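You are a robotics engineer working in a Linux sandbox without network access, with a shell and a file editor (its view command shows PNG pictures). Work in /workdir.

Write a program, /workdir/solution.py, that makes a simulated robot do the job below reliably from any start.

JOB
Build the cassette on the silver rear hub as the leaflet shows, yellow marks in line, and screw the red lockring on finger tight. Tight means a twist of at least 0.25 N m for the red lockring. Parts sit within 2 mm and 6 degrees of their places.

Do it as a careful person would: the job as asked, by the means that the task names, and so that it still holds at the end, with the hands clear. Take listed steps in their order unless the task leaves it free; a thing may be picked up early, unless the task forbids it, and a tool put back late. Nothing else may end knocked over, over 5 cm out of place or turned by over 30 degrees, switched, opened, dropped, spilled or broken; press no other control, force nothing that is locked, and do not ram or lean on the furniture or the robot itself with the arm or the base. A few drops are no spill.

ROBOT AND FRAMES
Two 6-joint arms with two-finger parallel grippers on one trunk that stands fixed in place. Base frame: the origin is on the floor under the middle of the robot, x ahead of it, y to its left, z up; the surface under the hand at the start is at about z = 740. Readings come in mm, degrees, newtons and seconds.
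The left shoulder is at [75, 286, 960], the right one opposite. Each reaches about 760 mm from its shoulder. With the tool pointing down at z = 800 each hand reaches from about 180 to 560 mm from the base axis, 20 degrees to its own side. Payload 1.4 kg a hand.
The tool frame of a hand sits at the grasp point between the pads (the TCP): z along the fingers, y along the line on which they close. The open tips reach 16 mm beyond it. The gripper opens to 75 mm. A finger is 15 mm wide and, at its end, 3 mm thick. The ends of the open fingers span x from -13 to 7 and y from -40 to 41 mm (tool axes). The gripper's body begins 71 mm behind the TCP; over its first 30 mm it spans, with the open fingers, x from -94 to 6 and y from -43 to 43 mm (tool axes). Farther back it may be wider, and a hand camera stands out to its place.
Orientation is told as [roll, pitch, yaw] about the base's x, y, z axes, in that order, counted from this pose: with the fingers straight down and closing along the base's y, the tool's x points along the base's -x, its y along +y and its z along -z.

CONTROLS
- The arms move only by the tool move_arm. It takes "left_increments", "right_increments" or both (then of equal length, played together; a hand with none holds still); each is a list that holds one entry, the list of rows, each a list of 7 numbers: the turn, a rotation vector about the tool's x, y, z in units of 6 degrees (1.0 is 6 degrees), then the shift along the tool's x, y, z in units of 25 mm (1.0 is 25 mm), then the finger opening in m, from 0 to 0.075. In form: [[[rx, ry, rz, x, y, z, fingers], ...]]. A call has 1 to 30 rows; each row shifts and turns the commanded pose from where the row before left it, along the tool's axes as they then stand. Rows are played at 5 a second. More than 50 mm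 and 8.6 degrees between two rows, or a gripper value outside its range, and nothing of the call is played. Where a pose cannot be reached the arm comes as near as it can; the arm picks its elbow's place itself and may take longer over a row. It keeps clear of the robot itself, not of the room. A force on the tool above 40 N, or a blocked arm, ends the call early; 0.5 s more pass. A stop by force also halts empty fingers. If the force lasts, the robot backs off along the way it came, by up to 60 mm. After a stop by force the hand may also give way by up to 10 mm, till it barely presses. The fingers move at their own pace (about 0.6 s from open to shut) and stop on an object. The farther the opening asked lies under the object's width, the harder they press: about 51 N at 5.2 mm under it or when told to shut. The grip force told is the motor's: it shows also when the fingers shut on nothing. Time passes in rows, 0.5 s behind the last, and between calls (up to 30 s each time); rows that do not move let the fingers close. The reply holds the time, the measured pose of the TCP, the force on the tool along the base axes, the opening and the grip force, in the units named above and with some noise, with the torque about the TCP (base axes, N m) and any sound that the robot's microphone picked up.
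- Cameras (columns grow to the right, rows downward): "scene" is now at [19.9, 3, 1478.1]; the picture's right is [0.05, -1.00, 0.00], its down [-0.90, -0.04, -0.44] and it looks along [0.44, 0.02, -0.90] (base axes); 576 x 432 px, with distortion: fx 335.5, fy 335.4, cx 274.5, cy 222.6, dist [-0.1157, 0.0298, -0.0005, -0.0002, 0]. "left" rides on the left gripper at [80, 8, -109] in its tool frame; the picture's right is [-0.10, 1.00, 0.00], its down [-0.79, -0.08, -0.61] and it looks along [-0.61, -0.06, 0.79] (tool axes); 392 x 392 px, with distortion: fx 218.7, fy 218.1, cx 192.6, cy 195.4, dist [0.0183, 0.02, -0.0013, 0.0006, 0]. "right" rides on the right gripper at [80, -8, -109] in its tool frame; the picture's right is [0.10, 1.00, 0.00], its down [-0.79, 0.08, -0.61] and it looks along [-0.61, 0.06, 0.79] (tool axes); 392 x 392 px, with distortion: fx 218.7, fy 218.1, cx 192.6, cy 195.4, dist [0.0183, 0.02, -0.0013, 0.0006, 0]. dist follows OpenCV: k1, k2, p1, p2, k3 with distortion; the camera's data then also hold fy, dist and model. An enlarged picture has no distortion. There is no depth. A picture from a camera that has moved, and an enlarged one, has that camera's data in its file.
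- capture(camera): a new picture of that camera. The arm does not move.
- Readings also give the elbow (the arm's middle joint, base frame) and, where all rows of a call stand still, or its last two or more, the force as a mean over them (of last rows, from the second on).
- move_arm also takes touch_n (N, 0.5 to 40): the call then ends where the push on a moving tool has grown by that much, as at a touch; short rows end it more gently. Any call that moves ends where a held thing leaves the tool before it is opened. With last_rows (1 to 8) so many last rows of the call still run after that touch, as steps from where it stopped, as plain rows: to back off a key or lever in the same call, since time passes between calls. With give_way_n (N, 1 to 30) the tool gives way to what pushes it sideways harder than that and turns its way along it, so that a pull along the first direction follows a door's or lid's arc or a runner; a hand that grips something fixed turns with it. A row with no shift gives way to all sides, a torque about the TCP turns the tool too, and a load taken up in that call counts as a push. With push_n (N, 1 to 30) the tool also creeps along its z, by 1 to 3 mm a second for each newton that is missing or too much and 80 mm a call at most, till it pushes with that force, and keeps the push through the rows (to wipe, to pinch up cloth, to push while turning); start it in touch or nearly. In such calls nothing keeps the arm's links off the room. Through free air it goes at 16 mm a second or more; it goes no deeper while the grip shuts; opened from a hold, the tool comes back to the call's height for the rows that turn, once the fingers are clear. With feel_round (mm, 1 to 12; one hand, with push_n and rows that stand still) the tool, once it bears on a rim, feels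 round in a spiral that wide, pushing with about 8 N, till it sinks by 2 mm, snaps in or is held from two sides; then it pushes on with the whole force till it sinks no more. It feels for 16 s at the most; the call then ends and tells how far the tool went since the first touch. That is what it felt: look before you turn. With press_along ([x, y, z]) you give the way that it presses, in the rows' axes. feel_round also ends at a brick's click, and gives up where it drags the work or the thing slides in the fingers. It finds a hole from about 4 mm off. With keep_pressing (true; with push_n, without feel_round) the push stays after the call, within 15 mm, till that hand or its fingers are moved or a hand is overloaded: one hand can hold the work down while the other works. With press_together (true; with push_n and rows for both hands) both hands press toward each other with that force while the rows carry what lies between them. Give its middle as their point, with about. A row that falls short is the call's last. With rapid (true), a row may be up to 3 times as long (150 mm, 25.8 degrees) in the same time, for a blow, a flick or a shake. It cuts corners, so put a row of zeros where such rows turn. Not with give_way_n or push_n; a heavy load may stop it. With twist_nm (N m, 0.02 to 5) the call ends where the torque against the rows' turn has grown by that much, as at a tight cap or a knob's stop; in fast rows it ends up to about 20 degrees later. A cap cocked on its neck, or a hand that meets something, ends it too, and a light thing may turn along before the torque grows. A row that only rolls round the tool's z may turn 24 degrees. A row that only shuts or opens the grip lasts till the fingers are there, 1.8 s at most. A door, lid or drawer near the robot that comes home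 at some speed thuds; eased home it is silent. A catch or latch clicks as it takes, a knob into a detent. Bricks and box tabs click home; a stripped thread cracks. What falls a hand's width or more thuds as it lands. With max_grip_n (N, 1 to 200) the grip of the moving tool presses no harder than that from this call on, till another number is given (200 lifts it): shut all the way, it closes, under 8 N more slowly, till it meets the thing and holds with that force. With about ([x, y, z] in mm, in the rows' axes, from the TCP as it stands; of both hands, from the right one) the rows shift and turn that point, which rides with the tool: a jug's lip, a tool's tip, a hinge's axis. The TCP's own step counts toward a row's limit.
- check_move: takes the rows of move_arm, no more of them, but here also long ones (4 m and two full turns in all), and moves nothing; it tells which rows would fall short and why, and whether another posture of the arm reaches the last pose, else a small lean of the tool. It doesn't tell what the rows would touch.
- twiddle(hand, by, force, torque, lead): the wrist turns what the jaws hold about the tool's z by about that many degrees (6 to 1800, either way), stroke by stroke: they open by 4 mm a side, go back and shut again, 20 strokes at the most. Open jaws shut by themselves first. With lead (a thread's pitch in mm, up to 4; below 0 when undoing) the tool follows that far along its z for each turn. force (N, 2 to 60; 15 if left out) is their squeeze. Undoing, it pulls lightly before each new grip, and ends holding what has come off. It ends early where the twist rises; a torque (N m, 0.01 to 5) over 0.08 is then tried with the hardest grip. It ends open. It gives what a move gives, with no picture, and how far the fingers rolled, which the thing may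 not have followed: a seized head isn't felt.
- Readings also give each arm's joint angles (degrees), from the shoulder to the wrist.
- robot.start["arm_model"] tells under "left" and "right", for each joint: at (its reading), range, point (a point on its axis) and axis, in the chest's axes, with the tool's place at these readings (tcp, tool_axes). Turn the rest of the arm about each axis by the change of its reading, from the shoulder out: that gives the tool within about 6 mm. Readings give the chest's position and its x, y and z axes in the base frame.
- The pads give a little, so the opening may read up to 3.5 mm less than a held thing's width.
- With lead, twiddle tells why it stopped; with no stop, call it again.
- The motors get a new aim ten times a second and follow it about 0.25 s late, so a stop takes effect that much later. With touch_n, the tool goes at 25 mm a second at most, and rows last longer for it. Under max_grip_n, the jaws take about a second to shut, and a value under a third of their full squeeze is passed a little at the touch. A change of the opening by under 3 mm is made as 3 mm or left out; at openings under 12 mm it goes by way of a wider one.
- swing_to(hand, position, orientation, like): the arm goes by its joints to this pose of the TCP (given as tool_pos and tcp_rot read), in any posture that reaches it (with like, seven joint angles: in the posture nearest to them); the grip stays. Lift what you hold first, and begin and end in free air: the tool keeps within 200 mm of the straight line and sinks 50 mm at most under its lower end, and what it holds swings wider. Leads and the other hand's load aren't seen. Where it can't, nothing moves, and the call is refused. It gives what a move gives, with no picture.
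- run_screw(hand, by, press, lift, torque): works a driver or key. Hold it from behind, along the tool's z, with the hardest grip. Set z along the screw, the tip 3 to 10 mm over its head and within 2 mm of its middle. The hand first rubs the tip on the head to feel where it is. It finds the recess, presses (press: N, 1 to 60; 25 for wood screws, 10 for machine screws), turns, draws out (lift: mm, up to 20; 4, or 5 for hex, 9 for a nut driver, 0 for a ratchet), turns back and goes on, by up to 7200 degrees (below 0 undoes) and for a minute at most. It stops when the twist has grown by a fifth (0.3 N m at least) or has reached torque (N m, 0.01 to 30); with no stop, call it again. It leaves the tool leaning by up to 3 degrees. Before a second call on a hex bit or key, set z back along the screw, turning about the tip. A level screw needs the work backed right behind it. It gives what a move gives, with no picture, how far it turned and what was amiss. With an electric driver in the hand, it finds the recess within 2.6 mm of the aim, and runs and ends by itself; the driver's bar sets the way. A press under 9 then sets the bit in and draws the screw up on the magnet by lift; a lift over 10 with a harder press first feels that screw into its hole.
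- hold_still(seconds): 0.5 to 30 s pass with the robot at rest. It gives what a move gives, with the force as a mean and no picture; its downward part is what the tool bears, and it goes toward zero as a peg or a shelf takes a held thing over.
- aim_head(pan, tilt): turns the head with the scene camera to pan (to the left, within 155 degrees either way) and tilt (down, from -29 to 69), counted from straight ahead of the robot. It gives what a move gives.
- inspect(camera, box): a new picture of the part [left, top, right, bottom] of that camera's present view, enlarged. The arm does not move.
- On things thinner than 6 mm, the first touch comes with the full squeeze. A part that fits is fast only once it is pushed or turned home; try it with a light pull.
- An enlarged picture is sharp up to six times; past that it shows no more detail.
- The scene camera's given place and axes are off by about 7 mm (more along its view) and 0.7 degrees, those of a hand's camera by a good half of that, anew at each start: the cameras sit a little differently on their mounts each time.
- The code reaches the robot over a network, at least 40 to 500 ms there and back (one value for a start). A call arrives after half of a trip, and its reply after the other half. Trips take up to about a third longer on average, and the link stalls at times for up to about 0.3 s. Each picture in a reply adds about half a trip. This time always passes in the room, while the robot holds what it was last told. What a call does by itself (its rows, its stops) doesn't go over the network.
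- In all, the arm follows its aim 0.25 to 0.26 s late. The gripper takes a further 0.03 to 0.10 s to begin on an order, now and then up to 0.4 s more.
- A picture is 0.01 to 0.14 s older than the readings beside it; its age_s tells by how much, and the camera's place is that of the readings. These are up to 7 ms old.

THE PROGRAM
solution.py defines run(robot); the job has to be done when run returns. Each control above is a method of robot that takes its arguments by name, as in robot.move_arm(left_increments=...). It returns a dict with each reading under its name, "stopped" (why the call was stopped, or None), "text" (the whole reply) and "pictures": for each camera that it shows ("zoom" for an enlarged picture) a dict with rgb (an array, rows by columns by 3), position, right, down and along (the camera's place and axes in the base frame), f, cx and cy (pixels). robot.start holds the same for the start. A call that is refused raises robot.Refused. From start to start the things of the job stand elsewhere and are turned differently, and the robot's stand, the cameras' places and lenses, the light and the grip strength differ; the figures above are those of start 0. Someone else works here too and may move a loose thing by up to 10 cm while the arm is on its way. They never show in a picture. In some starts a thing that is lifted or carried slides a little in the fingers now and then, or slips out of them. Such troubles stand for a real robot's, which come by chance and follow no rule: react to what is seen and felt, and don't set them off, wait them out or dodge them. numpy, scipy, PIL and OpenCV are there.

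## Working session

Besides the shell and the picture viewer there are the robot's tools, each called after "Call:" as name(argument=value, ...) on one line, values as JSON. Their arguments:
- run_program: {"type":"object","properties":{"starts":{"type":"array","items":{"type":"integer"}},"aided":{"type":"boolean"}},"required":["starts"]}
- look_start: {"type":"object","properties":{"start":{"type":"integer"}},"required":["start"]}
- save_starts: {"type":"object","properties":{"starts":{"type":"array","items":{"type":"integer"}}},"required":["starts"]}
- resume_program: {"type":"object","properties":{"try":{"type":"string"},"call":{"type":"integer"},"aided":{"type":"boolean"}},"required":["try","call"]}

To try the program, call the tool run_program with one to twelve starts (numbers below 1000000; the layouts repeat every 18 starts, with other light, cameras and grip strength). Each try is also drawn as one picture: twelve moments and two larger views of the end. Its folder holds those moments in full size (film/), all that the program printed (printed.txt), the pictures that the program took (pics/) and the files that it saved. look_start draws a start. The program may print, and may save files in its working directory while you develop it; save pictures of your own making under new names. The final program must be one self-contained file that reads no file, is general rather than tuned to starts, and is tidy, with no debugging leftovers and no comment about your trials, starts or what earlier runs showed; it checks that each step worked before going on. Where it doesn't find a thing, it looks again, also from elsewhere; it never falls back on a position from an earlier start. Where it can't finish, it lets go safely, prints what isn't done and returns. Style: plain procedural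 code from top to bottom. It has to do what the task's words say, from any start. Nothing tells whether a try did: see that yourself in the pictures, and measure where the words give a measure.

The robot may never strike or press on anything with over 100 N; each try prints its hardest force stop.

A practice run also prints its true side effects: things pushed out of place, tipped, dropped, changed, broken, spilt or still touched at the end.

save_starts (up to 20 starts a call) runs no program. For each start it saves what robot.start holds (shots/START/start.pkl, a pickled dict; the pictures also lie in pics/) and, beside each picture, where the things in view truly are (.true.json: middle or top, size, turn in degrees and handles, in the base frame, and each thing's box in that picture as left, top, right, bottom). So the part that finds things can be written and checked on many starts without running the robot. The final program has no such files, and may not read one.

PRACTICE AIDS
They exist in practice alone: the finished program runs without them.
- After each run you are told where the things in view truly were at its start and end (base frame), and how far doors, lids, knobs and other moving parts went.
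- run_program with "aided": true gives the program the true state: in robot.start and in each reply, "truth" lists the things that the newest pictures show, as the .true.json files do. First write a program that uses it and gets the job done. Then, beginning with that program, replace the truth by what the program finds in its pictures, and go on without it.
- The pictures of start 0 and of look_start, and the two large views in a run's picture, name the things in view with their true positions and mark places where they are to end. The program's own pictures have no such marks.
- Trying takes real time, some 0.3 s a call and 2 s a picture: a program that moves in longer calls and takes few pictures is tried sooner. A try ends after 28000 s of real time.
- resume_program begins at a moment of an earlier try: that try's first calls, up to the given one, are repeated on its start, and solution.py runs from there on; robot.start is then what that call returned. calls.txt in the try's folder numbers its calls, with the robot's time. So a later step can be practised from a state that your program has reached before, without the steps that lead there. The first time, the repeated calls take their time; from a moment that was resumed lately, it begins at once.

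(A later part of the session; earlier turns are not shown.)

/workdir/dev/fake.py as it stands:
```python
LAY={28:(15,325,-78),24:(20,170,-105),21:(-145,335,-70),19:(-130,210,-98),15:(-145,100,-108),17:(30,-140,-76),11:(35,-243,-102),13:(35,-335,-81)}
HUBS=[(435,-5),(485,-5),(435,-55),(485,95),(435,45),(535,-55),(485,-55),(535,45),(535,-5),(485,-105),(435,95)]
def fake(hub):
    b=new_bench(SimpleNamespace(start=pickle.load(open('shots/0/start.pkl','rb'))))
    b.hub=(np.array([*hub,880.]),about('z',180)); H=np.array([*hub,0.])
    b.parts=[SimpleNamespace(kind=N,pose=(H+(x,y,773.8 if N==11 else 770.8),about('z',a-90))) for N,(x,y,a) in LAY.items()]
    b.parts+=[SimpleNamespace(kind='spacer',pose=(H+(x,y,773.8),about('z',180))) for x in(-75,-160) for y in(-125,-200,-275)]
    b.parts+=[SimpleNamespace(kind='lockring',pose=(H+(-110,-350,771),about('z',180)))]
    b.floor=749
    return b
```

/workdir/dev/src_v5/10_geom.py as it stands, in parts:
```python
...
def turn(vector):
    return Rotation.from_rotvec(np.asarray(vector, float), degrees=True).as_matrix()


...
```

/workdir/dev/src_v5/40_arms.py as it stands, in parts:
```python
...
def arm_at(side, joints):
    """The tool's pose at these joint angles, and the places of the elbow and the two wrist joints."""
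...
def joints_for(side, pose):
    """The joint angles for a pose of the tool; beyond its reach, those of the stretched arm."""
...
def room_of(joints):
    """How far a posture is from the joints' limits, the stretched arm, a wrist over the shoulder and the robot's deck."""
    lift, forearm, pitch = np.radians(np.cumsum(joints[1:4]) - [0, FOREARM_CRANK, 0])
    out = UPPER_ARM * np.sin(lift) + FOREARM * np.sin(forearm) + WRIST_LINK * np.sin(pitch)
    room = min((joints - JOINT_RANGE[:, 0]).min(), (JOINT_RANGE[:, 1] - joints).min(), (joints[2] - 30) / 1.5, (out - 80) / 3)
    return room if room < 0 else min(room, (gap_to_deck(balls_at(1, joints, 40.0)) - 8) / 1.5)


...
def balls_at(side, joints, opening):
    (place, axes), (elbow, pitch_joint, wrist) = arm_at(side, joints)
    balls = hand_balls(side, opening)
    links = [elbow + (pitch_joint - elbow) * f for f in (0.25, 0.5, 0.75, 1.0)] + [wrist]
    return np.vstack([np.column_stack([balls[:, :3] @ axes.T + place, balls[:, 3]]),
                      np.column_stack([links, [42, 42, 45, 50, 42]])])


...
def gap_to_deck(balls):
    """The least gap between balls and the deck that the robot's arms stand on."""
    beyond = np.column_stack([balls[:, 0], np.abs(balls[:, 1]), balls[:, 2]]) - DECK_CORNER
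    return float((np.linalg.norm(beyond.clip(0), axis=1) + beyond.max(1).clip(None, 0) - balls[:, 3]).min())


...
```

```bash
cd /workdir && cat dev/src/88_lockring.py dev/src/90_job.py; cat dev/harness.py dev/full.py dev/res.py
```

```text
# ---------------------------------------------------------------- screwing the lockring on
# The arms can't stand upright over the hub, so a leaning hand turns the ring in strokes round the hub's axis.

THREAD_PITCH = 1.0
TIGHTENING_TWIST = 0.6
STROKE_STEP = 5
STROKE_OPENING = 58.0
SEATED_RING_TOP = stack_top(LEAFLET_ORDER[:-1]) + rim_height_of("lockring")


def start_thread(bench, hand):
    """Set the held lockring on the freehub and turn it in under a light push, as far as the arm allows."""
    line_up(bench, hand)
    lower(bench, hand, 3, -3)
    aims = []
    for angle in range(4, 61, 4):
        pose = over_hub(bench, hand, -3, -angle)
        if room_of(posture_for(hand, pose)) < 5 or room_of(posture_for(hand, shifted(pose, 45 * UP))) < 2:
            break
        aims.append(reading_for(hand, pose))
    play(bench, hand, aims, rest=1, twist_nm=TIGHTENING_TWIST)
    sight_held(bench, hand, 3)
    place, rotation = held_on_hub(bench, hand)
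    if norm(place[:2]) > 1.6 or place[2] > 4 or norm(rotation[:2]) > 4:
        raise Trouble("the lockring doesn't sit on its thread")
    let_go(bench, hand, 45 * UP)


def ring_grasp(bench, top, azimuth, lean):
    return compose((bench.hub[0] + top * bench.hub[1][:, 2], np.eye(3)), rim_grasp("lockring", azimuth, lean, TIP_DEPTH["lockring"]))


def plan_strokes(bench):
    """The hand, its lean and its azimuths, clockwise, for a long stroke that has room."""
    posts, plans = obstacles(bench), []
    for hand, lean in product(bench.hands.values(), range(10, 46, 5)):
        azimuths, rooms = list(range(180, -180, -STROKE_STEP)), []
        for azimuth in azimuths:
            joints = posture_for(hand, ring_grasp(bench, SEATED_RING_TOP + 5, azimuth, lean))
            free = gap_to_posts(arm_balls(hand, joints, STROKE_OPENING)[BODY], posts) > 15
            rooms.append(room_of(joints) * free)
        for first, count in product(range(len(azimuths) - 26), range(6, 27)):
            if min(rooms[first:first + count]) > 5:
                score = count + 0.5 * min(rooms[first], 16) - 0.15 * lean
                plans.append((score, hand, lean, azimuths[first:first + count]))
    if not plans:
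        raise Trouble("neither hand has room to turn the lockring")
    return max(plans, key=lambda plan: plan[0])[1:]


def sight_ring(bench, hand, span):
    """Correct the hand's true pose by the cassette, and give the height of the lockring's top over the freehub."""
    view, outline = bearings_from_hub(bench, hand, span), part_outline("lockring")
    guesses = [compose(bench.hub, ((SEATED_RING_TOP + rise) * UP, np.eye(3))) for rise in range(0, 9, 2)]
    seen, share = max((refine([view], outline, guess, [0.5, 0.5, 3, 0.5, 0.5, 0.5]) for guess in guesses), key=lambda fit: fit[1])
    note("ring", view, [(outline, seen)], share, relative(bench.hub, seen)[0])
    if share < SURE_SHARE:
        raise Trouble("the lockring can't be made out on the hub")
    return relative(bench.hub, seen)[0][2]


def stroke(bench, hand, top, lean, azimuths):
    """Take hold of the ring, turn it, and swing back. Gives how far it turned, and whether the twist stopped it."""
    spare = np.clip(top - SEATED_RING_TOP, 0, 3) / 2
    start = ring_grasp(bench, top - spare, azimuths[0], lean)
    settle_by_hub(bench, hand, start, [2.0, 2.0, 0.9 + spare])
    with suppress(Trouble):
        play(bench, hand, [], 0.0, rest=3, max_grip_n=200)
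    reached, resisted = 0, False
    note("ring grip", hand.width, true_pose(hand)[0] - start[0])
    correction = joints_for(hand.side, reading_for(hand, start)) - posture_for(hand, start)

    def aim_at(azimuth, rise):
        return pose_at(hand.side, posture_for(hand, ring_grasp(bench, top - spare + rise, azimuth, lean)) + correction)

    if is_gripping(hand, "lockring"):
        sinking = [aim_at(azimuth, THREAD_PITCH * (azimuth - azimuths[0]) / 360 - 0.5) for azimuth in azimuths[1:]]
        with suppress(Trouble):
            resisted = play(bench, hand, sinking, twist_nm=TIGHTENING_TWIST) and is_gripping(hand, "lockring")
        reached = int(np.argmin([norm(turn_vector(aim_at(a, 0)[1].T @ hand.read[1])) for a in azimuths]))
        note("stroke", reached * STROKE_STEP, resisted, hand.width, hand.force, hand.torque * 100)
    play(bench, hand, [hand.aim] * 3 + [aim_at(azimuth, 4) for azimuth in azimuths[reached::-1]], STROKE_OPENING)
    return reached * STROKE_STEP, resisted


def screw_down(bench):
    """Turn the lockring till it is down on the cassette and meets the tightening twist, and does so again."""
    hand, lean, azimuths = plan_strokes(bench)
    note("strokes", hand.name, lean, azimuths[0], azimuths[-1])
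    top = stack_top(LEAFLET_ORDER) + 1
    park(bench, bench.hands[OTHER[hand.name]])
    travel(bench, hand, ring_grasp(bench, top + 30, azimuths[0], lean), STROKE_OPENING)
    top = sight_ring(bench, hand, 15)
    glide(bench, hand, ring_grasp(bench, top + 8, azimuths[0], lean))
    top = lowest = sight_ring(bench, hand, 4)
    idle = stops = 0
    while idle < 14:
        turned_by, resisted = stroke(bench, hand, top, lean, azimuths)
        top = sight_ring(bench, hand, 4)
        stops = (stops if turned_by < 30 else 0) + (resisted and top < SEATED_RING_TOP + 1.2)
        if stops == 2:
            glide(bench, hand, shifted(true_pose(hand), 40 * UP))
            return
        idle, lowest = (0, top) if top < lowest - 0.6 else (idle + 1, lowest)
    raise Trouble("the lockring doesn't draw down tight")
# ---------------------------------------------------------------- the job

HEAD_POSES = ((0, 62), (-14, 56), (14, 56))
TRIES = 5


def holding_hand(bench):
    return next((hand for hand in bench.hands.values() if hand.held), None)


def stand_back(bench):
    """Take both hands, with what they still hold, out of the scene camera's way."""
    for hand in sorted(bench.hands.values(), key=lambda hand: norm(hand.read[0] - (bench.hub or hand.read)[0])):
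        if hand.held and hand.width < EMPTY_WIDTH:
            let_go(bench, hand, 10 * UP)
        if hand.held and norm(held_on_hub(bench, hand)[0][:2]) < 30:
            aims = line(hand.aim, shifted(hand.aim, max(38 - held_on_hub(bench, hand)[0][2], 0) * UP), 2.5)
            play(bench, hand, trembling(hand, aims, np.linspace(1.4, 0, len(aims))), rest=1)
        with suppress(Trouble):
            park(bench, hand)
    for hand in bench.hands.values():
        park(bench, hand)


def survey(bench):
    """Find the hub and the parts that aren't on it or in a hand, turning the head if any is missing."""
    parts = None
    for pan, tilt in HEAD_POSES:
        aim_head(bench, pan, tilt)
        plan = plan_view(bench)
        hub = find_hub(bench, plan)
        if hub:
            bench.hub = hub
            under_way = holding_hand(bench) or bench.loose and sight_on_hub(bench, bench.loose.kind, ["scene"])
            kinds = LEAFLET_ORDER[len(bench.stack) + bool(under_way):]
            parts = find_parts(bench, plan, kinds)
            for home in sorted(bench.homes, key=lambda home: -norm(home.pose[0] - hub[0])):
                missing = sum(part.kind == home.kind for part in parts) < kinds.count(home.kind)
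                if missing and not any(lies_on(part, home) for part in parts):
                    parts += filter(None, [find_fallen(bench, home, parts)])
            if len(parts) == len(kinds):
                bench.loose = bench.loose if under_way else None
                break
    if parts is None:
        raise Trouble("the hub can't be found")
    for part in parts:
        if part.kind not in SPROCKETS:
            part.pose = part.pose[0], part.pose[1] @ about("z", heading(bench.hub[1]) - heading(part.pose[1]))
    levels = [part.pose[0][2] for part in parts if part.kind in SPROCKETS]
    if not bench.homes and levels:
        bench.floor = np.median(levels) - 22
        bench.homes = [SimpleNamespace(kind=part.kind, pose=part.pose) for part in parts]
    bench.parts = parts
    note("survey", len(parts), bench.hub[0], heading(bench.hub[1]), bench.floor)


def take_stock(bench):
    """Stand back and see how things lie. Parts that have fallen go back on their pedestals."""
    for _ in range(4):
        stand_back(bench)
        survey(bench)
        fallen = [part for part in bench.parts if not any(lies_on(part, home) for home in bench.homes)]
        if not fallen or holding_hand(bench):
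            return
        retrieve(bench, max(fallen, key=lambda part: part.pose[0][2]))
    raise Trouble(f"the {name_of(fallen[0].kind)} doesn't stay on its pedestal")


def fetch(bench, kind):
    """Pick up the nearest part of this kind, planning anew if the hand's camera sees it turned otherwise."""
    parts = [part for part in bench.parts if part.kind == kind]
    if not parts:
        raise Trouble(f"the {name_of(kind)} can't be found")
    part, failed = min(parts, key=lambda part: norm(part.pose[0] - bench.hub[0])), bench.grasp
    for _ in range(3):
        bench.grasp, planned = plan_grasp(bench, part, failed), part.pose
        hand, take = bench.grasp.hand, bench.grasp.take
        note("PART", kind, hand.name, bench.grasp.info, tilt_of(bench.grasp.tip), bench.grasp.askew, np.degrees(np.arcsin(-take[1][2, 2])))
        watch_hub(bench, bench.hands[OTHER[hand.name]], bench.grasp.postures)
        travel(bench, hand, shifted(way_in(kind, compose(part.pose, take))[0], 15 * UP), opening_for(kind, take))
        sight_part(bench, hand, part, 22)
        if part.pose is planned:
            break
    pick(bench, part, bench.grasp)


def put_on(bench, kind):
    """Take up the step for this part where it stands: fetch it, put it on the hub and see it seated."""
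    if holding_hand(bench) or bench.loose:
        watch_hub(bench, bench.hands[OTHER[bench.grasp.hand.name]], bench.grasp.postures[:4])
    else:
        fetch(bench, kind)
    hand = bench.grasp.hand
    if hand.held:
        carry_to_hub(bench, hand)
        (start_thread if kind == "lockring" else put_on_splines)(bench, hand)
    see_seated(bench, hand, kind)
    bench.stack.append(kind)
    bench.grasp = bench.loose = None


def work_through(bench):
    """Do the leaflet's steps in their order. After any trouble stand back, look again and go on from there."""
    failures = 0
    while True:
        checkpoint(bench, f"{len(bench.stack)}_{failures}")  # note
        try:
            if failures > 1 and holding_hand(bench) and not is_pinched(holding_hand(bench).held.kind):
                stand_back(bench)
                if holding_hand(bench):
                    put_back(bench, holding_hand(bench))
            if failures or bench.hub is None:
                take_stock(bench)
            for hand in bench.hands.values():
                if not hand.sightings:
                    other = bench.hands[OTHER[hand.name]]
                    watch_hub(bench, hand, [joints_for(other.side, other.read)])
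            if len(bench.stack) == len(LEAFLET_ORDER):
                return screw_down(bench)
            put_on(bench, LEAFLET_ORDER[len(bench.stack)])
            failures = 0
        except (Trouble, bench.robot.Refused) as trouble:
            failures += 1
            note("TROUBLE", trouble)
            truth(bench, "")  # note
            if failures == TRIES:
                raise
            print(f"Looking again, because {trouble}.")


def run(robot):
    bench = new_bench(robot)
    try:
        stand_back(bench)
        for hand in bench.hands.values():
            calibrate_camera(bench, hand)
        work_through(bench)
        print("The cassette is built and the lockring is tight.")
    except (Trouble, robot.Refused) as trouble:
        undone = [f"putting on the {name_of(kind)}" for kind in LEAFLET_ORDER[len(bench.stack):]]
        print(f"Stopped, because {trouble}. Not done: {', '.join(undone + ['tightening the lockring'])}.")
    with suppress(Trouble, robot.Refused):
        stand_back(bench)
        if holding_hand(bench):
            put_back(bench, holding_hand(bench))
            stand_back(bench)
import pickle,time,base64,zlib,os
np.set_printoptions(precision=1,suppress=True,linewidth=200)
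DEV=SimpleNamespace(n=0,calls=0,clock=0,save=True,log=open('log.txt','w'),texts=open('texts.txt','w'))
def fmt(v):
    return f'{v:.2f}' if isinstance(v,(float,np.floating)) else str(v)
def note(tag,*a):
    if a and isinstance(a[0],(dict,list)):
        views,items=a[:2]; a=a[2:]; name=tag
        for view in views if isinstance(views,list) else [views]:
            DEV.n+=1; tag=f'{name} #{DEV.n}'
            os.makedirs('fit',exist_ok=True)
            im=((view['image']/255.)**.7*255).astype(np.uint8); im=cv2.resize(im,None,fx=1.5,fy=1.5,interpolation=cv2.INTER_CUBIC)
            for outline,pose in items:
                P,u,n,w=projected_edges(view,outline,pose)
                if len(P):
                    o,s=nearest_edges(view,u,n,1.5)
                    for p,b,c in zip(u,o,s): cv2.circle(im,tuple(int(round((v+.5)*12-4)) for v in p),7,(0,255,0) if abs(b)<.8 and c>.3 else (255,0,0),-1,cv2.LINE_AA,3)
            cv2.putText(im,tag,(5,18),0,.6,(255,255,0),2); cv2.imwrite(f'fit_{DEV.n:03d}.jpg',im[...,::-1])
            pickle.dump(({k:v for k,v in view.items() if k not in('image','edge maps','hidden')},view['image'].astype(np.uint8),[p for _,p in items]),open(f'fit_{DEV.n:03d}.pkl','wb'))
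    print(f'[{DEV.calls} {DEV.clock:.0f}s]',tag,*map(fmt,a),file=DEV.log,flush=True)
class Counting:
    def __init__(s,r): s.r=r; s.start=r.start; s.Refused=r.Refused
    def __getattr__(s,k):
        def f(**kw):
            r=getattr(s.r,k)(**kw); DEV.calls+=1; DEV.clock=r.get('clock',DEV.clock); DEV.last=r
            if r.get('stopped'): note('STOPPED',r['stopped'])
            if k=='move_arm':
                t=r['text']; i=t.find('clock'); h=' '.join(t[:i].split())
                j=[l for l in t[i:].split('\n') if l.strip() and not l.startswith(('clock','left_','right_','chest','head'))]
                print(DEV.calls,h,j,file=DEV.texts,flush=True)
            return r
        return f
def checkpoint(bench,name,**extra):
    robot,bench.robot=bench.robot,None; L=bench.lenses
    bench.lenses={k:{**v,'image':np.zeros(v['image'].shape,np.uint8)} for k,v in L.items()}
    open(f'cp_{name}.txt','w').write(base64.b64encode(zlib.compress(pickle.dumps((bench,extra,DEV.calls)))).decode())
    bench.robot,bench.lenses=robot,L; note('CHECKPOINT',name,DEV.calls)
def restore(robot):
    r=robot.hold_still(seconds=0.5)
    S=[(pickle.loads(zlib.decompress(base64.b64decode(s))),stop) for s,stop in STATES]
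    (bench,extra,DEV.calls),DEV.stop=min(S,key=lambda s:sum(norm(h.read[0]-r[h.name+'_tool_pos']) for h in s[0][0].hands.values())); bench.robot=Counting(robot); DEV.calls+=1
    for h in bench.hands.values():
        if h.held:
            h.held.__dict__.setdefault('yaw',0.); h.held.__dict__.setdefault('bearings',(h.shift,h.twist))
            if not hasattr(h.held,'home'): h.held.home=h.held.part.pose
    DEV.first_failures=extra.get('failures',0)
    bench.stack=[k[0] if isinstance(k,tuple) else k for k in bench.stack]
    for k in ('loose','grasp'): bench.__dict__.setdefault(k,None)
    bench.__dict__.setdefault('missed',[])
    if bench.grasp: bench.grasp.__dict__.setdefault('askew',0)
    if not hasattr(bench,'homes'):
        bench.homes=[SimpleNamespace(kind=p.kind,pose=p.pose) for p in bench.parts]+[SimpleNamespace(kind=h.held.kind,pose=h.held.home) for h in bench.hands.values() if h.held]
    return bench,SimpleNamespace(**extra)
def snap(bench,cam,centre,radius,tag='snap'):
    note(tag,look(bench,cam,centre,radius),[])
_stp=learn_true_pose
def learn_true_pose(hand,pose):
    _stp(hand,pose)
    with open('pairs.txt','a') as f: print(hand.side,int(hand.held is not None),DEV.calls,*np.r_[hand.read[0],turn_vector(hand.read[1]),pose[0],turn_vector(pose[1])].round(3),file=f)
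def truth(bench,*names):
    r=bench.robot.capture(camera='scene')
    for t in r.get('truth',[]):
        if any(n in str(t.get('name',t)) for n in names): note('TRUTH',str({k:v for k,v in t.items() if k not in('box','size','handles')}))
TRIES=4
TRIES=4
class Enough(Exception): pass
_cp=checkpoint
def checkpoint(bench,name):
    _cp(bench,name)
    if len(bench.stack)>=DEV.stop[0]: raise Enough
def run(robot):
    bench,x=restore(robot)
    try:
        if DEV.stop[1]: take_stock(bench)
        work_through(bench); print('done')
    except Trouble as t: print('Not finished',t)
    except Enough: print('enough')
    stand_back(bench)
```

```bash
cd /workdir && ls runs | tail -8; cat dev/log.sh; cat dev/around.sh; grep -n -B12 -A8 "STOPPED" runs/049_start63/log.txt | cut -c1-220 | head -80; grep -n -i "blocked\|outside" runs/049_start63/texts.txt | cut -c1-400
```

```text
048_start123
048_start95
049_start60
049_start61
049_start62
049_start63
049_start69
049_start73
#!/bin/bash
# log.sh run [pattern to drop]
R=$(ls -d /workdir/runs/$1* | head -1); cat $R/log.txt | grep -Ev "${2:-zzzz}" | sed 's/  */ /g;s/\[ /[/g;s/ \]/]/g'; tail -2 $R/printed.txt
#!/bin/bash
# around.sh run pattern before after
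/workdir/dev/log.sh $1 'found|TRUTH|hub scene' | grep -B${3:-12} -A${4:-3} -E "${2:-TROUBLE}" | cut -c1-130
321-[311 573s] settled [ 8.5  6.9 18.5  2.  -3.2  0.3]
322-[312 573s] sight #59 0.81 [-0.6 -0.3 -0.5 -0.1  0.2  0. ]
323-[312 573s] close_in [ -8.1  -7.9 -19.   -2.1   3.3  -0.3]
324-[313 577s] settled [ 8.3  7.1 18.9  1.8 -2.7  0.2]
325-[314 577s] sight #60 0.81 [-0.1 -0.1 -0.9 -0.1  0.1  0. ]
326-[314 577s] close_in [ -7.7  -7.8 -19.7  -1.9   2.8  -0.2]
327-[315 582s] settled [ 9.6  8.1 19.1  2.4 -2.9 -0.3]
328-[316 582s] sight #61 0.79 [-0.2 -0.4 -0.5  0.   0.1  0. ]
329-[316 582s] close_in [ -9.   -9.1 -19.5  -2.4   3.    0.2]
330-[317 586s] settled [ 9.   7.5 18.4  2.  -3.3  0.3]
331-[318 586s] sight #62 0.80 [-0.7 -0.2 -0.7 -0.1  0.2 -0. ]
332-[318 586s] close_in [ -8.7  -8.2 -18.8  -2.2   3.4  -0.4]
333:[319 591s] STOPPED stopped in row 16 (right hand): the arm was blocked (forearm on something outside); the commanded pose is now the measured one
334-[321 593s] TROUBLE the right arm was stopped in row 16 (right hand): the arm was blocked (forearm on something outside); the commanded pose is now the measured one
335-[322 593s] TRUTH trouble nineteen-tooth sprocket [408.0, 208.0, 771.0] -97.00 7
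336-[322 593s] TRUTH trouble fifteen-tooth sprocket [394.0, 88.0, 770.0] -117.00 38
337-[322 593s] TRUTH trouble cassette job board [476.0, -5.0, 756.0] -90.00 0
338-[322 593s] tier 0
339-[324 604s] settled [-0.6 -0.1  4.6 -0.9  0.9  0. ]
340-[336 605s] mark 0.00 0.00
341-[336 605s] found 28 [554.5 313.1 769.2] -168.16 0.86
86:319  ["right joints allow a turn about the tool's z of: [10.0, -230.0]", 'the right forearm leant on something, up to 26 N', 'stops so far: 1', 'stopped in row 16 (right hand): the arm was blocked (forearm on something outside); the commanded pose is now the measured one']
```

```bash
cd /workdir && cat dev/e_drop.py dev/steps.py dev/ed.py dev/dv.py dev/lint.py; grep -n "note(\|# note" dev/src/*.py | wc -l
```

```text
def brief(bench,kind,tag):
    r=bench.robot.capture(camera='scene')
    for t in r.get('truth',[]):
        if t['tilt']>2 or t['centre'][2]<765: note('TRUTH',tag,t['name'],t['centre'],t['yaw'],t['tilt'])
def run(robot):
    bench=new_bench(robot); seed=int(abs(robot.start['left_tool_pos'][0]*10)); rnd=np.random.default_rng(seed)
    stand_back(bench)
    for hand in bench.hands.values(): calibrate_camera(bench,hand)
    take_stock(bench)
    for hand in bench.hands.values():
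        other=bench.hands[OTHER[hand.name]]; watch_hub(bench,hand,[joints_for(other.side,other.read)])
    kinds=[28,24,21,19,17,15,13,11,'spacer','spacer']
    for i in rnd.permutation(len(kinds))[:4]:
        kind=kinds[i]; bench.grasp=None
        fetch(bench,kind); hand=bench.grasp.hand
        way=[pose_at(hand.side,j) for j in free_way(bench,hand,joints_for(hand.side,hand.aim),posture_for(hand,over_hub(bench,hand,36)))]
        n=int(rnd.integers(3,8))
        with suppress(Trouble): play(bench,hand,way[:n],[0]*(n-1)+[75.]); play(bench,hand,[],rest=3)
        set_true_pose(hand,pose_of(hand,joints_for(hand.side,hand.read)))
        if is_pinched(kind): play(bench,hand,line(hand.aim,shifted(hand.aim,30*backward_of(hand.aim)+15*UP)),rest=2)
        hand.held=None; note('DROP',kind,n); brief(bench,kind,'dropped'); checkpoint(bench,f'drop{kind}_1')
        for tries in range(3):
            try:
                take_stock(bench)
                if len(bench.parts)==15: note('RESULT ok',kind,tries); break
                note('RESULT missing',kind); tries=2; return
            except Trouble as t: note('TROUBLE',t); brief(bench,kind,'trouble')
        else: note('RESULT failed',kind); return
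        brief(bench,kind,'after')
_nb=new_bench
def new_bench(robot): return _nb(Counting(robot))
def sub(p,a,b):
    p='/workdir/dev/'+p; s=open(p).read(); assert s.count(a)==1,(p,s.count(a),a); open(p,'w').write(s.replace(a,b))
def redef(p,name,new):
    import re
    p='/workdir/dev/'+p; s=open(p).read()
    m=re.search(r'^def '+name+r'\(.*?(?=^\S|\Z)',s.replace('\ndef '+name+'(','\ndef '+name+'('),re.S|re.M) if 0 else None
    i=s.index('def '+name+'(') if s.startswith('def '+name+'(') else s.index('\ndef '+name+'(')+1
    m=re.compile(r'\n(?=[^\s])').search(s,i); j=m.start()+1 if m else len(s)
    tail='\n\n\n' if m else '\n'
    open(p,'w').write(s[:i]+(new.strip('\n')+tail if new.strip() else '')+s[j:])
import sys,glob,json,pickle,time
sys.path.insert(0,'/workdir/dev')
for f in sorted(glob.glob('/workdir/dev/src/*.py')): exec(compile(open(f).read(),f,'exec'))
from plot import panel,grid
from PIL import Image
np.set_printoptions(precision=2,suppress=True,linewidth=180)
def loadpic(f):
    p=json.load(open(f.replace('.png','.json')))
    p={k:(np.array(v) if isinstance(v,list) else v) for k,v in p.items()}
    p['rgb']=np.array(Image.open(f).convert('RGB')); return p
def loadview(f):
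    p=loadpic(f); return make_view(p,camera_pose(p))
def overlay(view,items,sc=1.5,gam=.7,rad=6):
    im=cv2.resize(((view['image']/255.)**gam*255).astype(np.uint8),None,fx=sc,fy=sc,interpolation=cv2.INTER_CUBIC)
    for outline,pose in items:
        P,u,n,w=projected_edges(view,outline,pose)
        if not len(P): continue
        o,s=nearest_edges(view,u,n,1.5)
        for a,b,c in zip(u,o,s):
            cv2.circle(im,tuple(int(round((v+.5)*sc*8-4)) for v in a),rad,(0,255,0) if abs(b)<.8 and c>.3 else (255,0,0),-1,cv2.LINE_AA,3)
    return im
def fit_shape(views,poses,make,th,free,slack,reaches=(3,2,1.5,1.5)):
    """alternate: linearised joint fit of shape and poses"""
    th=dict(th); poses=list(poses)
    for reach in reaches:
        rows=[];nv=len(views);nf=len(free)
        for j,(v,p) in enumerate(zip(views,poses)):
            eye=(v['pose'][0]-p[0])@p[1]; E=make(th)(eye)
            X=E[:,:3]@p[1].T+p[0]; u=project(v,X); t=project(v,X+.01*E[:,3:6]@p[1].T)-u; n=unit(t[:,::-1]*[1,-1]+1e-12)
            ok=in_picture(v,u,3)&(E[:,6]>0)
            o,s=nearest_edges(v,u,n,reach)
            pull=np.column_stack([((project(v,X+d)-u)*n).sum(1)*100 for d in np.eye(3)*.01])
            J=np.zeros((len(X),nf+6*nv)); J[:,nf+6*j:nf+6*j+6]=np.c_[pull,np.radians(np.cross(X-p[0],pull))]
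            for k,key in enumerate(free):
                t2=dict(th);t2[key]+=1e-6; E2=make(t2)(eye)
                J[:,k]=(((E2[:,:3]-E[:,:3])@p[1].T)*pull).sum(1)*1e6
            rows.append(np.c_[J,o,s*E[:,6]][ok])
        A=np.vstack(rows);J,o,w=A[:,:-2],A[:,-2],A[:,-1];x=np.zeros(J.shape[1])
        K=np.diag(np.r_[np.ones(nf)*.3,np.tile(1/np.array(slack,float)**2,nv)])
        for sp in np.geomspace(reach,.4,8):
            W=J.T*(w/(1+((o-J@x)/sp)**2)**1.5); x=np.linalg.solve(W@J+K,W@o)
        for k,key in enumerate(free): th[key]=float(th[key]+x[k])
        poses=[(p[0]+x[nf+6*j:][:3],turn(x[nf+6*j+3:][:3])@p[1]) for j,p in enumerate(poses)]
    print({k:round(v,2) for k,v in th.items()},'share',round(float((w*(abs(o-J@x)<.8)).sum()/w.sum()),2))
    return th,poses
def loadfit(run,n):
    R=sorted(glob.glob(f'/workdir/runs/{run}*'))[0]
    v,im,poses=pickle.load(open(f'{R}/fit_{n:03d}.pkl','rb')); v['image']=im.astype(np.float32); v['hidden']=None; return v,poses[0] if poses else None
def loadcp(run,name):
    import zlib,base64
    R=sorted(glob.glob(f'/workdir/runs/{run}*'))[0]
    return pickle.loads(zlib.decompress(base64.b64decode(open(f'{R}/cp_{name}.txt').read())))[0]
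def note(*a): pass
import ast,builtins,sys
t=ast.parse(open(sys.argv[1]).read())
top=set(dir(builtins))
for n in t.body:
    for m in ([n] if isinstance(n,(ast.FunctionDef,ast.ClassDef)) else ast.walk(n)):
        if isinstance(m,(ast.FunctionDef,ast.ClassDef)): top.add(m.name)
        elif isinstance(m,ast.alias): top.add((m.asname or m.name).split('.')[0])
        elif isinstance(m,ast.Name) and isinstance(m.ctx,ast.Store): top.add(m.id)
used={m.id for m in ast.walk(t) if isinstance(m,ast.Name) and isinstance(m.ctx,ast.Load)}
for f in t.body:
    if isinstance(f,ast.FunctionDef):
        loc={m.id for m in ast.walk(f) if isinstance(m,ast.Name) and isinstance(m.ctx,ast.Store)}|{m.arg for m in ast.walk(f) if isinstance(m,ast.arg)}|{m.name for m in ast.walk(f) if isinstance(m,(ast.FunctionDef,ast.ExceptHandler))}
        ld={m.id for m in ast.walk(f) if isinstance(m,ast.Name) and isinstance(m.ctx,ast.Load)}
        if ld-loc-top: print('UNDEFINED',f.name,ld-loc-top)
        if loc-ld-{f.name,'_'}: print('unused local',f.name,loc-ld-{f.name,'_'})
print('unused',sorted(top-set(dir(builtins))-used))
33
```

```bash
cd /workdir && sed -n 255,334p runs/049_start63/log.txt | grep -v found | cut -c1-160; cat runs/049_start63/printed.txt | tail; ls runs/049_start63/film | head -20
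```

```text
[250 446s] over home #48 0.62 [ 0.8 -0.1 -0.  -0.1  0.2 -0.2] [ 3.1  3.3 14.6  0.8 -0.5 -0.3]
[251 450s] settled [ 4.2  4.6  8.3  0.8 -0.8 -0.2]
[252 450s] over home #49 0.64 [-0.4 -0.1 -0.  -0.2  0.1 -0.1] [ 3.9  4.6 14.8  0.6 -0.7 -0.3]
[253 454s] settled [ 3.5  3.8  7.9  1.2 -1.1  0.2]
[254 454s] over home #50 0.64 [ 0.1  0.4 -0.  -0.1  0.1  0.1] [ 3.9  4.6 14.4  1.  -0.9  0.3]
[255 456s] TROUBLE the right arm was short of its aim
[256 456s] TRUTH trouble nineteen-tooth sprocket [407.0, 208.0, 771.0] -97.00 7
[256 456s] TRUTH trouble fifteen-tooth sprocket [399.0, 100.0, 769.0] -102.00 36
[256 456s] TRUTH trouble cassette job board [475.0, -5.0, 756.0] -90.00 0
[256 456s] tier 0
[259 468s] settled [ -8.3  -8.4 -16.6  -0.2   0.3  -0. ]
[271 469s] mark 0.00 0.00
[272 469s] mark 0.00 0.00
[273 469s] mark 0.00 0.00
[274 469s] mark 0.00 0.00
[275 469s] mark -132.63 -0.05
[276 469s] mark 18.95 2.88
[277 469s] mark 0.00 0.00
[278 469s] mark 168.00 1.12
[279 469s] mark -24.00 0.10
[280 469s] mark 96.00 0.06
[281 469s] mark -72.00 -0.03
[282 469s] mark 0.00 0.00
[283 469s] mark 0.00 0.00
[293 469s] mark 0.00 0.00
[294 469s] mark 0.00 0.00
[294 469s] tipped #51 0.89 [411.1 200.8 770.8] 7.10
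[295 469s] mark 24.00 4.28
[296 469s] mark 0.00 0.00
[296 469s] tipped #52 0.88 [398.   81.4 767.5] 37.68
[296 469s] survey 15 [536.  -11.4 881.9] 179.99 747.33
[296 469s] RETRIEVE 15 right False [16.7 11.   4.6] 18.00
[296 469s] tier 0
[299 534s] mark 0.00 0.00
[299 534s] fallen #53 0.88 [-4.4  4.5  6.4  1.1 -0.  -0.2]
[299 534s] RETRIEVE 15 right False [4.6 7.5 7.5] 0.00
[299 534s] tier 0
[302 548s] mark 0.00 0.00
[302 548s] fallen #54 0.81 [ 0.3 -2.2 -0.2 -0.5  0.3  0.1]
[303 556s] settled [ 8.5  7.2 19.1  2.2 -3.2  0.4]
[304 556s] sight #55 0.81 [-0.2 -0.2 -0.6 -0.1  0.   0. ]
[304 556s] close_in [ -7.9  -8.1 -19.6  -2.3   3.2  -0.4]
[305 560s] settled [ 8.2  6.3 18.6  1.6 -2.8  0.5]
[306 560s] sight #56 0.80 [-0.5 -0.4 -0.8 -0.   0.1  0. ]
[306 560s] close_in [ -7.4  -7.2 -19.6  -1.7   2.9  -0.5]
[307 564s] settled [ 8.8  7.5 18.5  2.1 -2.9 -0.1]
[308 564s] sight #57 0.82 [-0.6 -0.4 -0.5 -0.1  0.2  0. ]
[308 564s] close_in [ -8.3  -8.5 -19.2  -2.3   3.1   0. ]
[309 568s] settled [ 8.9  7.7 18.5  2.1 -2.9 -0.1]
[310 568s] sight #58 0.81 [-0.3  0.1 -0.8 -0.1  0.1  0. ]
[310 568s] close_in [ -8.4  -8.4 -19.2  -2.2   3.1   0. ]
[311 573s] settled [ 8.5  6.9 18.5  2.  -3.2  0.3]
[312 573s] sight #59 0.81 [-0.6 -0.3 -0.5 -0.1  0.2  0. ]
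[312 573s] close_in [ -8.1  -7.9 -19.   -2.1   3.3  -0.3]
[313 577s] settled [ 8.3  7.1 18.9  1.8 -2.7  0.2]
[314 577s] sight #60 0.81 [-0.1 -0.1 -0.9 -0.1  0.1  0. ]
[314 577s] close_in [ -7.7  -7.8 -19.7  -1.9   2.8  -0.2]
[315 582s] settled [ 9.6  8.1 19.1  2.4 -2.9 -0.3]
[316 582s] sight #61 0.79 [-0.2 -0.4 -0.5  0.   0.1  0. ]
[316 582s] close_in [ -9.   -9.1 -19.5  -2.4   3.    0.2]
[317 586s] settled [ 9.   7.5 18.4  2.  -3.3  0.3]
[318 586s] sight #62 0.80 [-0.7 -0.2 -0.7 -0.1  0.2 -0. ]
[318 586s] close_in [ -8.7  -8.2 -18.8  -2.2   3.4  -0.4]
[319 591s] STOPPED stopped in row 16 (right hand): the arm was blocked (forearm on something outside); the commanded pose is now the measured one
[321 593s] TROUBLE the right arm was stopped in row 16 (right hand): the arm was blocked (forearm on something outside); the commanded pose is now the measured 
00_0s.png
01_47s.png
02_99s.png
03_217s.png
04_323s.png
05_470s.png
06_642s.png
07_776s.png
08_888s.png
09_1085s.png
10_1178s.png
11_1247s.png
```

```bash
cd /workdir && grep -l "leant on" runs/0[34]*/texts.txt | while read f; do echo $f $(grep -c "leant on" $f); grep "leant on" $f | sed 's/.*\(the [a-z]* [a-z ]* leant on[^'"'"']*\).*/\1/' | sort | uniq -c | head -4; done; python3 - <<'E'
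import sys; sys.path.insert(0,'/workdir/dev')
import numpy as np
rows=np.loadtxt('/workdir/runs/049_start63/pairs.txt')
print(rows[(rows[:,2]>300)&(rows[:,2]<320)][:3])
E
```

```text
runs/031_start0/texts.txt 8
      1 the left forearm leant on something, up to 11 N
      2 the left forearm leant on something, up to 5 N
      1 the left forearm leant on something, up to 6 N
      2 the left forearm leant on something, up to 7 N
runs/033_start25/texts.txt 1
      1 the left forearm leant on something, up to 5 N
runs/049_start63/texts.txt 9
      1 the right forearm leant on something, up to 10 N
      1 the right forearm leant on something, up to 14 N
      1 the right forearm leant on something, up to 15 N
      1 the right forearm leant on something, up to 18 N
[[  -1.       0.     304.     404.254   88.895  809.62   -81.103 -119.117
   -28.434  408.344   79.279  808.628  -82.296 -118.703  -26.289]
 [  -1.       0.     306.     403.389   87.725  808.817  -81.34  -119.146
   -27.517  407.889   78.455  808.624  -82.516 -118.786  -25.502]
 [  -1.       0.     308.     403.755   88.673  807.887  -81.632 -118.604
   -28.147  408.723   79.707  808.276  -82.776 -118.309  -26.424]]
```

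View /workdir/runs/049_start63/film/06_642s.png

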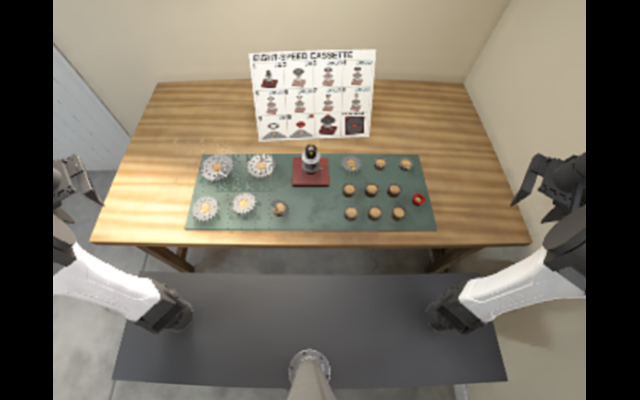

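```bash
cd /workdir && python3 - <<'E'
import sys; sys.path.insert(0,'/workdir/dev')
from dv import *
pose=(np.array([404.254,88.895,809.62]),turn([-81.103,-119.117,-28.434]))
j=joints_for(-1,pose); print(j,room_of(j))
(p,a),(e,pj,w)=arm_at(-1,j); print(e,pj,w,a)
b=balls_at(-1,j,40); print(b[-5:], gap_to_deck(b))
aim=(pose[0]-[8.5,7,18.5],turn([-2,3.2,-.3])@pose[1]); j=joints_for(-1,aim); print(j,room_of(j)); print(arm_at(-1,j)[1]); print(gap_to_deck(balls_at(-1,j,40)))
E
grep "leant on" runs/049_start63/texts.txt | cut -c1-330; grep -n "RETRIEVE\|DROP\|RESULT" runs/049_start63/log.txt
```

```text
[ 33.11  57.2   75.1   39.14  51.02 104.65] 13.35490768590121
[ 262.63 -167.86 1103.01] [448.24 -46.81 982.49] [457.47 -40.79 909.32] [[-0.28  0.93 -0.25]
 [ 0.72  0.37  0.59]
 [ 0.64 -0.01 -0.77]]
[[ 309.03 -137.6  1072.88   42.  ]
 [ 355.44 -107.34 1042.75   42.  ]
 [ 401.84  -77.07 1012.62   45.  ]
 [ 448.24  -46.81  982.49   50.  ]
 [ 457.47  -40.79  909.32   42.  ]] 211.9853095697789
[ 32.96  59.15  75.49  40.44  50.97 104.85] 13.15240553914441
(array([ 266.95, -165.81, 1095.38]), array([448.59, -48.03, 965.91]), array([453.91, -44.58, 892.18]))
203.13406491373348
303  ["right joints allow a turn about the tool's z of: [10.0, -230.0]", 'the right forearm leant on something, up to 8 N']
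305  ["right joints allow a turn about the tool's z of: [10.0, -230.0]", 'the right forearm leant on something, up to 10 N']
307  ["right joints allow a turn about the tool's z of: [10.0, -230.0]", 'the right forearm leant on something, up to 14 N']
309  ["right joints allow a turn about the tool's z of: [10.0, -230.0]", 'the right forearm leant on something, up to 15 N']
311  ["right joints allow a turn about the tool's z of: [10.0, -230.0]", 'the right forearm leant on something, up to 18 N']
313  ["right joints allow a turn about the tool's z of: [10.0, -230.0]", 'the right forearm leant on something, up to 22 N']
315  ["right joints allow a turn about the tool's z of: [10.0, -230.0]", 'the right forearm leant on something, up to 23 N']
317  ["right joints allow a turn about the tool's z of: [10.0, -230.0]", 'the right forearm leant on something, up to 27 N']
319  ["right joints allow a turn about the tool's z of: [10.0, -230.0]", 'the right forearm leant on something, up to 26 N', 'stops so far: 1', 'stopped in row 16 (right hand): the arm was blocked (forearm on something outside); the commanded pose is now the measured one']
60:[63 99s] DROP 19 4
96:[101 118s] RETRIEVE 19 left True [14.6 40.   6.2] 12.00
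159:[164 227s] RESULT ok 19 0
183:[183 304s] DROP 15 5
227:[226 324s] RETRIEVE 15 right True [15.6 20.7  2.7] 18.00
231:[229 393s] RETRIEVE 15 right True [16.5 33.6  2.3] 18.00
301:[296 469s] RETRIEVE 15 right False [16.7 11.   4.6] 18.00
305:[299 534s] RETRIEVE 15 right False [4.6 7.5 7.5] 0.00
374:[361 605s] RETRIEVE 15 right False [16.7 11.   4.7] 18.00
378:[363 668s] RETRIEVE 15 right False [18.2 17.3  4.5] 18.00
435:[423 741s] RESULT ok 15 2
459:[443 817s] DROP 21 3
506:[490 836s] RETRIEVE 21 left True [14.2 46.3  0.3] 18.00
510:[492 894s] RETRIEVE 21 left True [16.7 46.1 -0.6] 12.00
572:[550 933s] RETRIEVE 21 left True [10.1 71.1 -3.3] 0.00
637:[615 1056s] RESULT ok 21 1
658:[632 1121s] DROP spacer 5
770:[746 1213s] RESULT failed spacer
```

```bash
cd /workdir && cat dev/mc.py dev/mcbase.py; sed -n 1,200p runs/049_start73/log.txt | grep -n "DROP\|RESULT" ; grep -n "DROP\|RESULT\|TROUBLE\|TRUTH\|STOPPED\|RETRIEVE" runs/049_start73/log.txt | cut -c1-170
```

```text
exec(open('dev/mcbase.py').read())
for seed in eval(sys.argv[1]):
    b,hub,run=mcbench(seed)
    out=[]; t=time.time()
    for kind in LEAFLET_ORDER:
        part=min((p for p in b.parts if p.kind==kind),key=lambda p:norm(p.pose[0]-b.hub[0])); step='plan'; EV.clear(); h=None
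        try:
            g=plan_grasp(b,part); h=g.hand; o=b.hands[OTHER[h.name]]; T=compose(part.pose,g.take)
            if g.info[0]<6: EV.append(f'room{g.info[0]:.0f}')
            if h.side*(part.pose[0][1]-b.hub[0][1])<0: EV.append('otherhand')
            pitch=np.degrees(np.arcsin(-g.take[1][2,2]))
            if is_pinched(kind) and pitch>41: EV.append(f'p{pitch:.0f}')
            if g.askew: EV.append(f'askew{g.askew}')
            step='watch'; go_and_watch(b,o,g.postures)
            step='go'; travel(b,h,shifted(way_in(kind,T)[0],15*UP),opening_for(kind,g.take))
            b.parts=[p for p in b.parts if p is not part]; x,y,l=part.pose[0]; b.posts+=[(x,y,l+2,14.5),(x,y,l-rim_height_of(kind),20)]
            up=pinching(part,T,0)[0][-1] if is_pinched(kind) else T
            put(h,shifted(up,40*UP)); h.opening=0.
            h.held=SimpleNamespace(kind=kind,grip=relative(g.hold,(np.zeros(3),about('z',g.askew))),grasp=g,yaw=g.askew,home=part.pose)
            step='carry'; travel(b,h,over_hub(b,h,36))
            if g.askew: EV.append(f'r{room_on_hub(b,h,0):.0f}')
            put(h,shifted(over_hub(b,h,release_height(b,kind)),b.hub[1]@g.way_out)); h.held=None
            h.opening=8. if is_pinched(kind) else min(75,2*radius_of(kind)+12)
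        except Trouble as e:
            EV.append(step.upper()+':'+str(e)[:22])
            b.parts=[p for p in b.parts if p is not part]
            for h in b.hands.values(): h.held=None; put(h,(np.array([270.0,520.0*h.side,990.0]),leaning(35*h.side,10)))
        b.stack.append(kind)
        if EV: out.append(f'{len(b.stack)}/{kind}:'+','.join(EV))
    try:
        EV.clear(); step='strokes'; h,lean,az=plan_strokes(b); park(b,b.hands[OTHER[h.name]]); travel(b,h,ring_grasp(b,stack_top(LEAFLET_ORDER)+31,az[0],lean),58.); 
        put(h,ring_grasp(b,50,az[0],lean)); park(b,h); out+=EV+[f'az{len(az)}']*(len(az)<12)
    except Trouble as e: out.append(step.upper()+str(e))
    print(seed,hub,run[4:],round(time.time()-t),' '.join(out),flush=True)
exec(open('dev/dv.py').read())
import copy
exec(open('/workdir/dev/fake.py').read())
def play(bench,hand,aims,opening=None,rest=0,**k):
    if aims: hand.aim=hand.read=aims[-1]
    if opening is not None: hand.opening=np.atleast_1d(opening)[-1]
    set_true_pose(hand,pose_of(hand,joints_for(hand.side,hand.read)))
def settle(bench,hand,pose,trust=0): put(hand,pose)
def put(hand,pose):
    hand.aim=hand.read=pose_at(hand.side,posture_for(hand,pose)); set_true_pose(hand,pose)
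EV=[]
def note(tag,*a):
    if tag=='tier' and a[0]>1: EV.append(f'tier{a[0]}')
runs=[r[14:] for r in sorted(glob.glob('/workdir/runs/04[25]_*')+glob.glob('/workdir/runs/035_*')) if glob.glob(r+'/cp_13_0.txt')]
def mcbench(seed):
    rnd=np.random.default_rng(seed); run=runs[seed%len(runs)]; hub=HUBS[seed%11]
    src=loadcp(run,'13_0'); b=fake(hub); b.missed=[]
    true=[h for h in HUBS if norm(src.hub[0][:2]-h)<24][0]; off=src.hub[0]-[*true,880]
    b.hub=(b.hub[0]+off,src.hub[1]); b.floor+=off[2]
    for p in b.parts: p.pose=(p.pose[0]+off,p.pose[1])
    b.lenses['scene']['pose']=src.lenses['scene']['pose']
    for n,h in b.hands.items():
        s=src.hands[n]; h.offsets,h.base,h.mount=s.offsets+rnd.normal(0,.3,6),s.base+rnd.normal(0,1,3),s.mount
        put(h,(np.array([270.0,520.0*h.side,990.0]),leaning(35*h.side,10)))
    return b,hub,run
58:[61 87s] DROP 19 4
157:[161 214s] RESULT ok 19 0
187:[185 272s] DROP 28 4
58:[61 87s] DROP 19 4
59:[62 87s] TRUTH dropped nineteen-tooth sprocket [376.0, 187.0, 766.0] -94.00 24
95:[100 106s] RETRIEVE 19 left True [11.8 39.3  2.1] 6.00
99:[102 143s] RETRIEVE 19 left True [12.8 31.1  3. ] 6.00
157:[161 214s] RESULT ok 19 0
158:[162 214s] TRUTH after nineteen-tooth sprocket [352.0, 204.0, 771.0] -97.00 6
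187:[185 272s] DROP 28 4
188:[186 272s] TRUTH dropped twenty-eight-tooth sprocket [489.0, 297.0, 768.0] -82.00 18
189:[186 272s] TRUTH dropped nineteen-tooth sprocket [352.0, 204.0, 771.0] -97.00 5
230:[226 290s] RETRIEVE 28 left True [31.4 68.6  3.7] 0.00
234:[228 326s] RETRIEVE 28 left True [14.3 36.3  3. ] 0.00
238:[231 338s] RETRIEVE 28 left True [31.4 69.7  2.7] 0.00
293:[289 413s] RESULT ok 28 0
294:[290 413s] TRUTH after nineteen-tooth sprocket [353.0, 205.0, 771.0] -97.00 5
317:[308 462s] DROP 15 6
318:[309 462s] TRUTH dropped nineteen-tooth sprocket [353.0, 205.0, 771.0] -97.00 5
319:[309 462s] TRUTH dropped fifteen-tooth sprocket [380.0, 69.0, 760.0] -105.00 19
354:[344 483s] RETRIEVE 15 left True [14.9 14.6  5.8] 12.00
358:[346 519s] RETRIEVE 15 right True [12.3 11.8  9.6] 6.00
364:[351 539s] RETRIEVE 15 right False [20.9 11.   2.3] 18.00
384:[366 574s] TROUBLE the fingers missed the fallen 15-tooth sprocket
385:[367 574s] TRUTH trouble nineteen-tooth sprocket [353.0, 205.0, 771.0] -97.00 5
386:[367 574s] TRUTH trouble fifteen-tooth sprocket [368.0, 98.0, 765.0] -95.00 28
387:[367 574s] TRUTH trouble cassette job board [425.0, -5.0, 756.0] -90.00 0
419:[402 586s] RETRIEVE 15 left False [11.6  8.1  8.1] 12.00
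479:[463 691s] RETRIEVE 15 left False [21.3 63.   8.3] 0.00
530:[516 786s] RESULT ok 15 1
531:[517 786s] TRUTH after nineteen-tooth sprocket [353.0, 205.0, 771.0] -97.00 5
550:[533 829s] DROP spacer 7
551:[534 829s] TRUTH dropped nineteen-tooth sprocket [353.0, 205.0, 771.0] -97.00 5
552:[534 829s] TRUTH dropped black spacer ring [441.0, -103.0, 750.0] 62.00 180
582:[566 850s] RETRIEVE spacer right True [28.  26.9  8.8] 0.00
585:[568 866s] RETRIEVE spacer right False [18.  19.6 -1.1] 0.00
609:[585 902s] STOPPED stopped in row 3 (right hand): the force on the tool passed its limit at 40 N (the readings are from after the stop); the commanded pose is now the
610:[587 905s] TROUBLE the right arm was stopped in row 3 (right hand): the force on the tool passed its limit at 40 N (the readings are from after the stop); the command
611:[588 905s] TRUTH trouble nineteen-tooth sprocket [353.0, 205.0, 771.0] -97.00 4
612:[588 905s] TRUTH trouble black spacer ring [441.0, -102.0, 750.0] 62.00 180
613:[588 905s] TRUTH trouble cassette job board [425.0, -5.0, 756.0] -90.00 0
640:[618 916s] RETRIEVE spacer right True [29.2 18.3  8.8] 0.00
643:[620 932s] RETRIEVE spacer right True [23.1  8.   0.9] 0.00
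708:[687 1013s] RESULT ok spacer 1
709:[688 1013s] TRUTH after black spacer ring [415.0, -148.0, 765.0] 42.00 137
```

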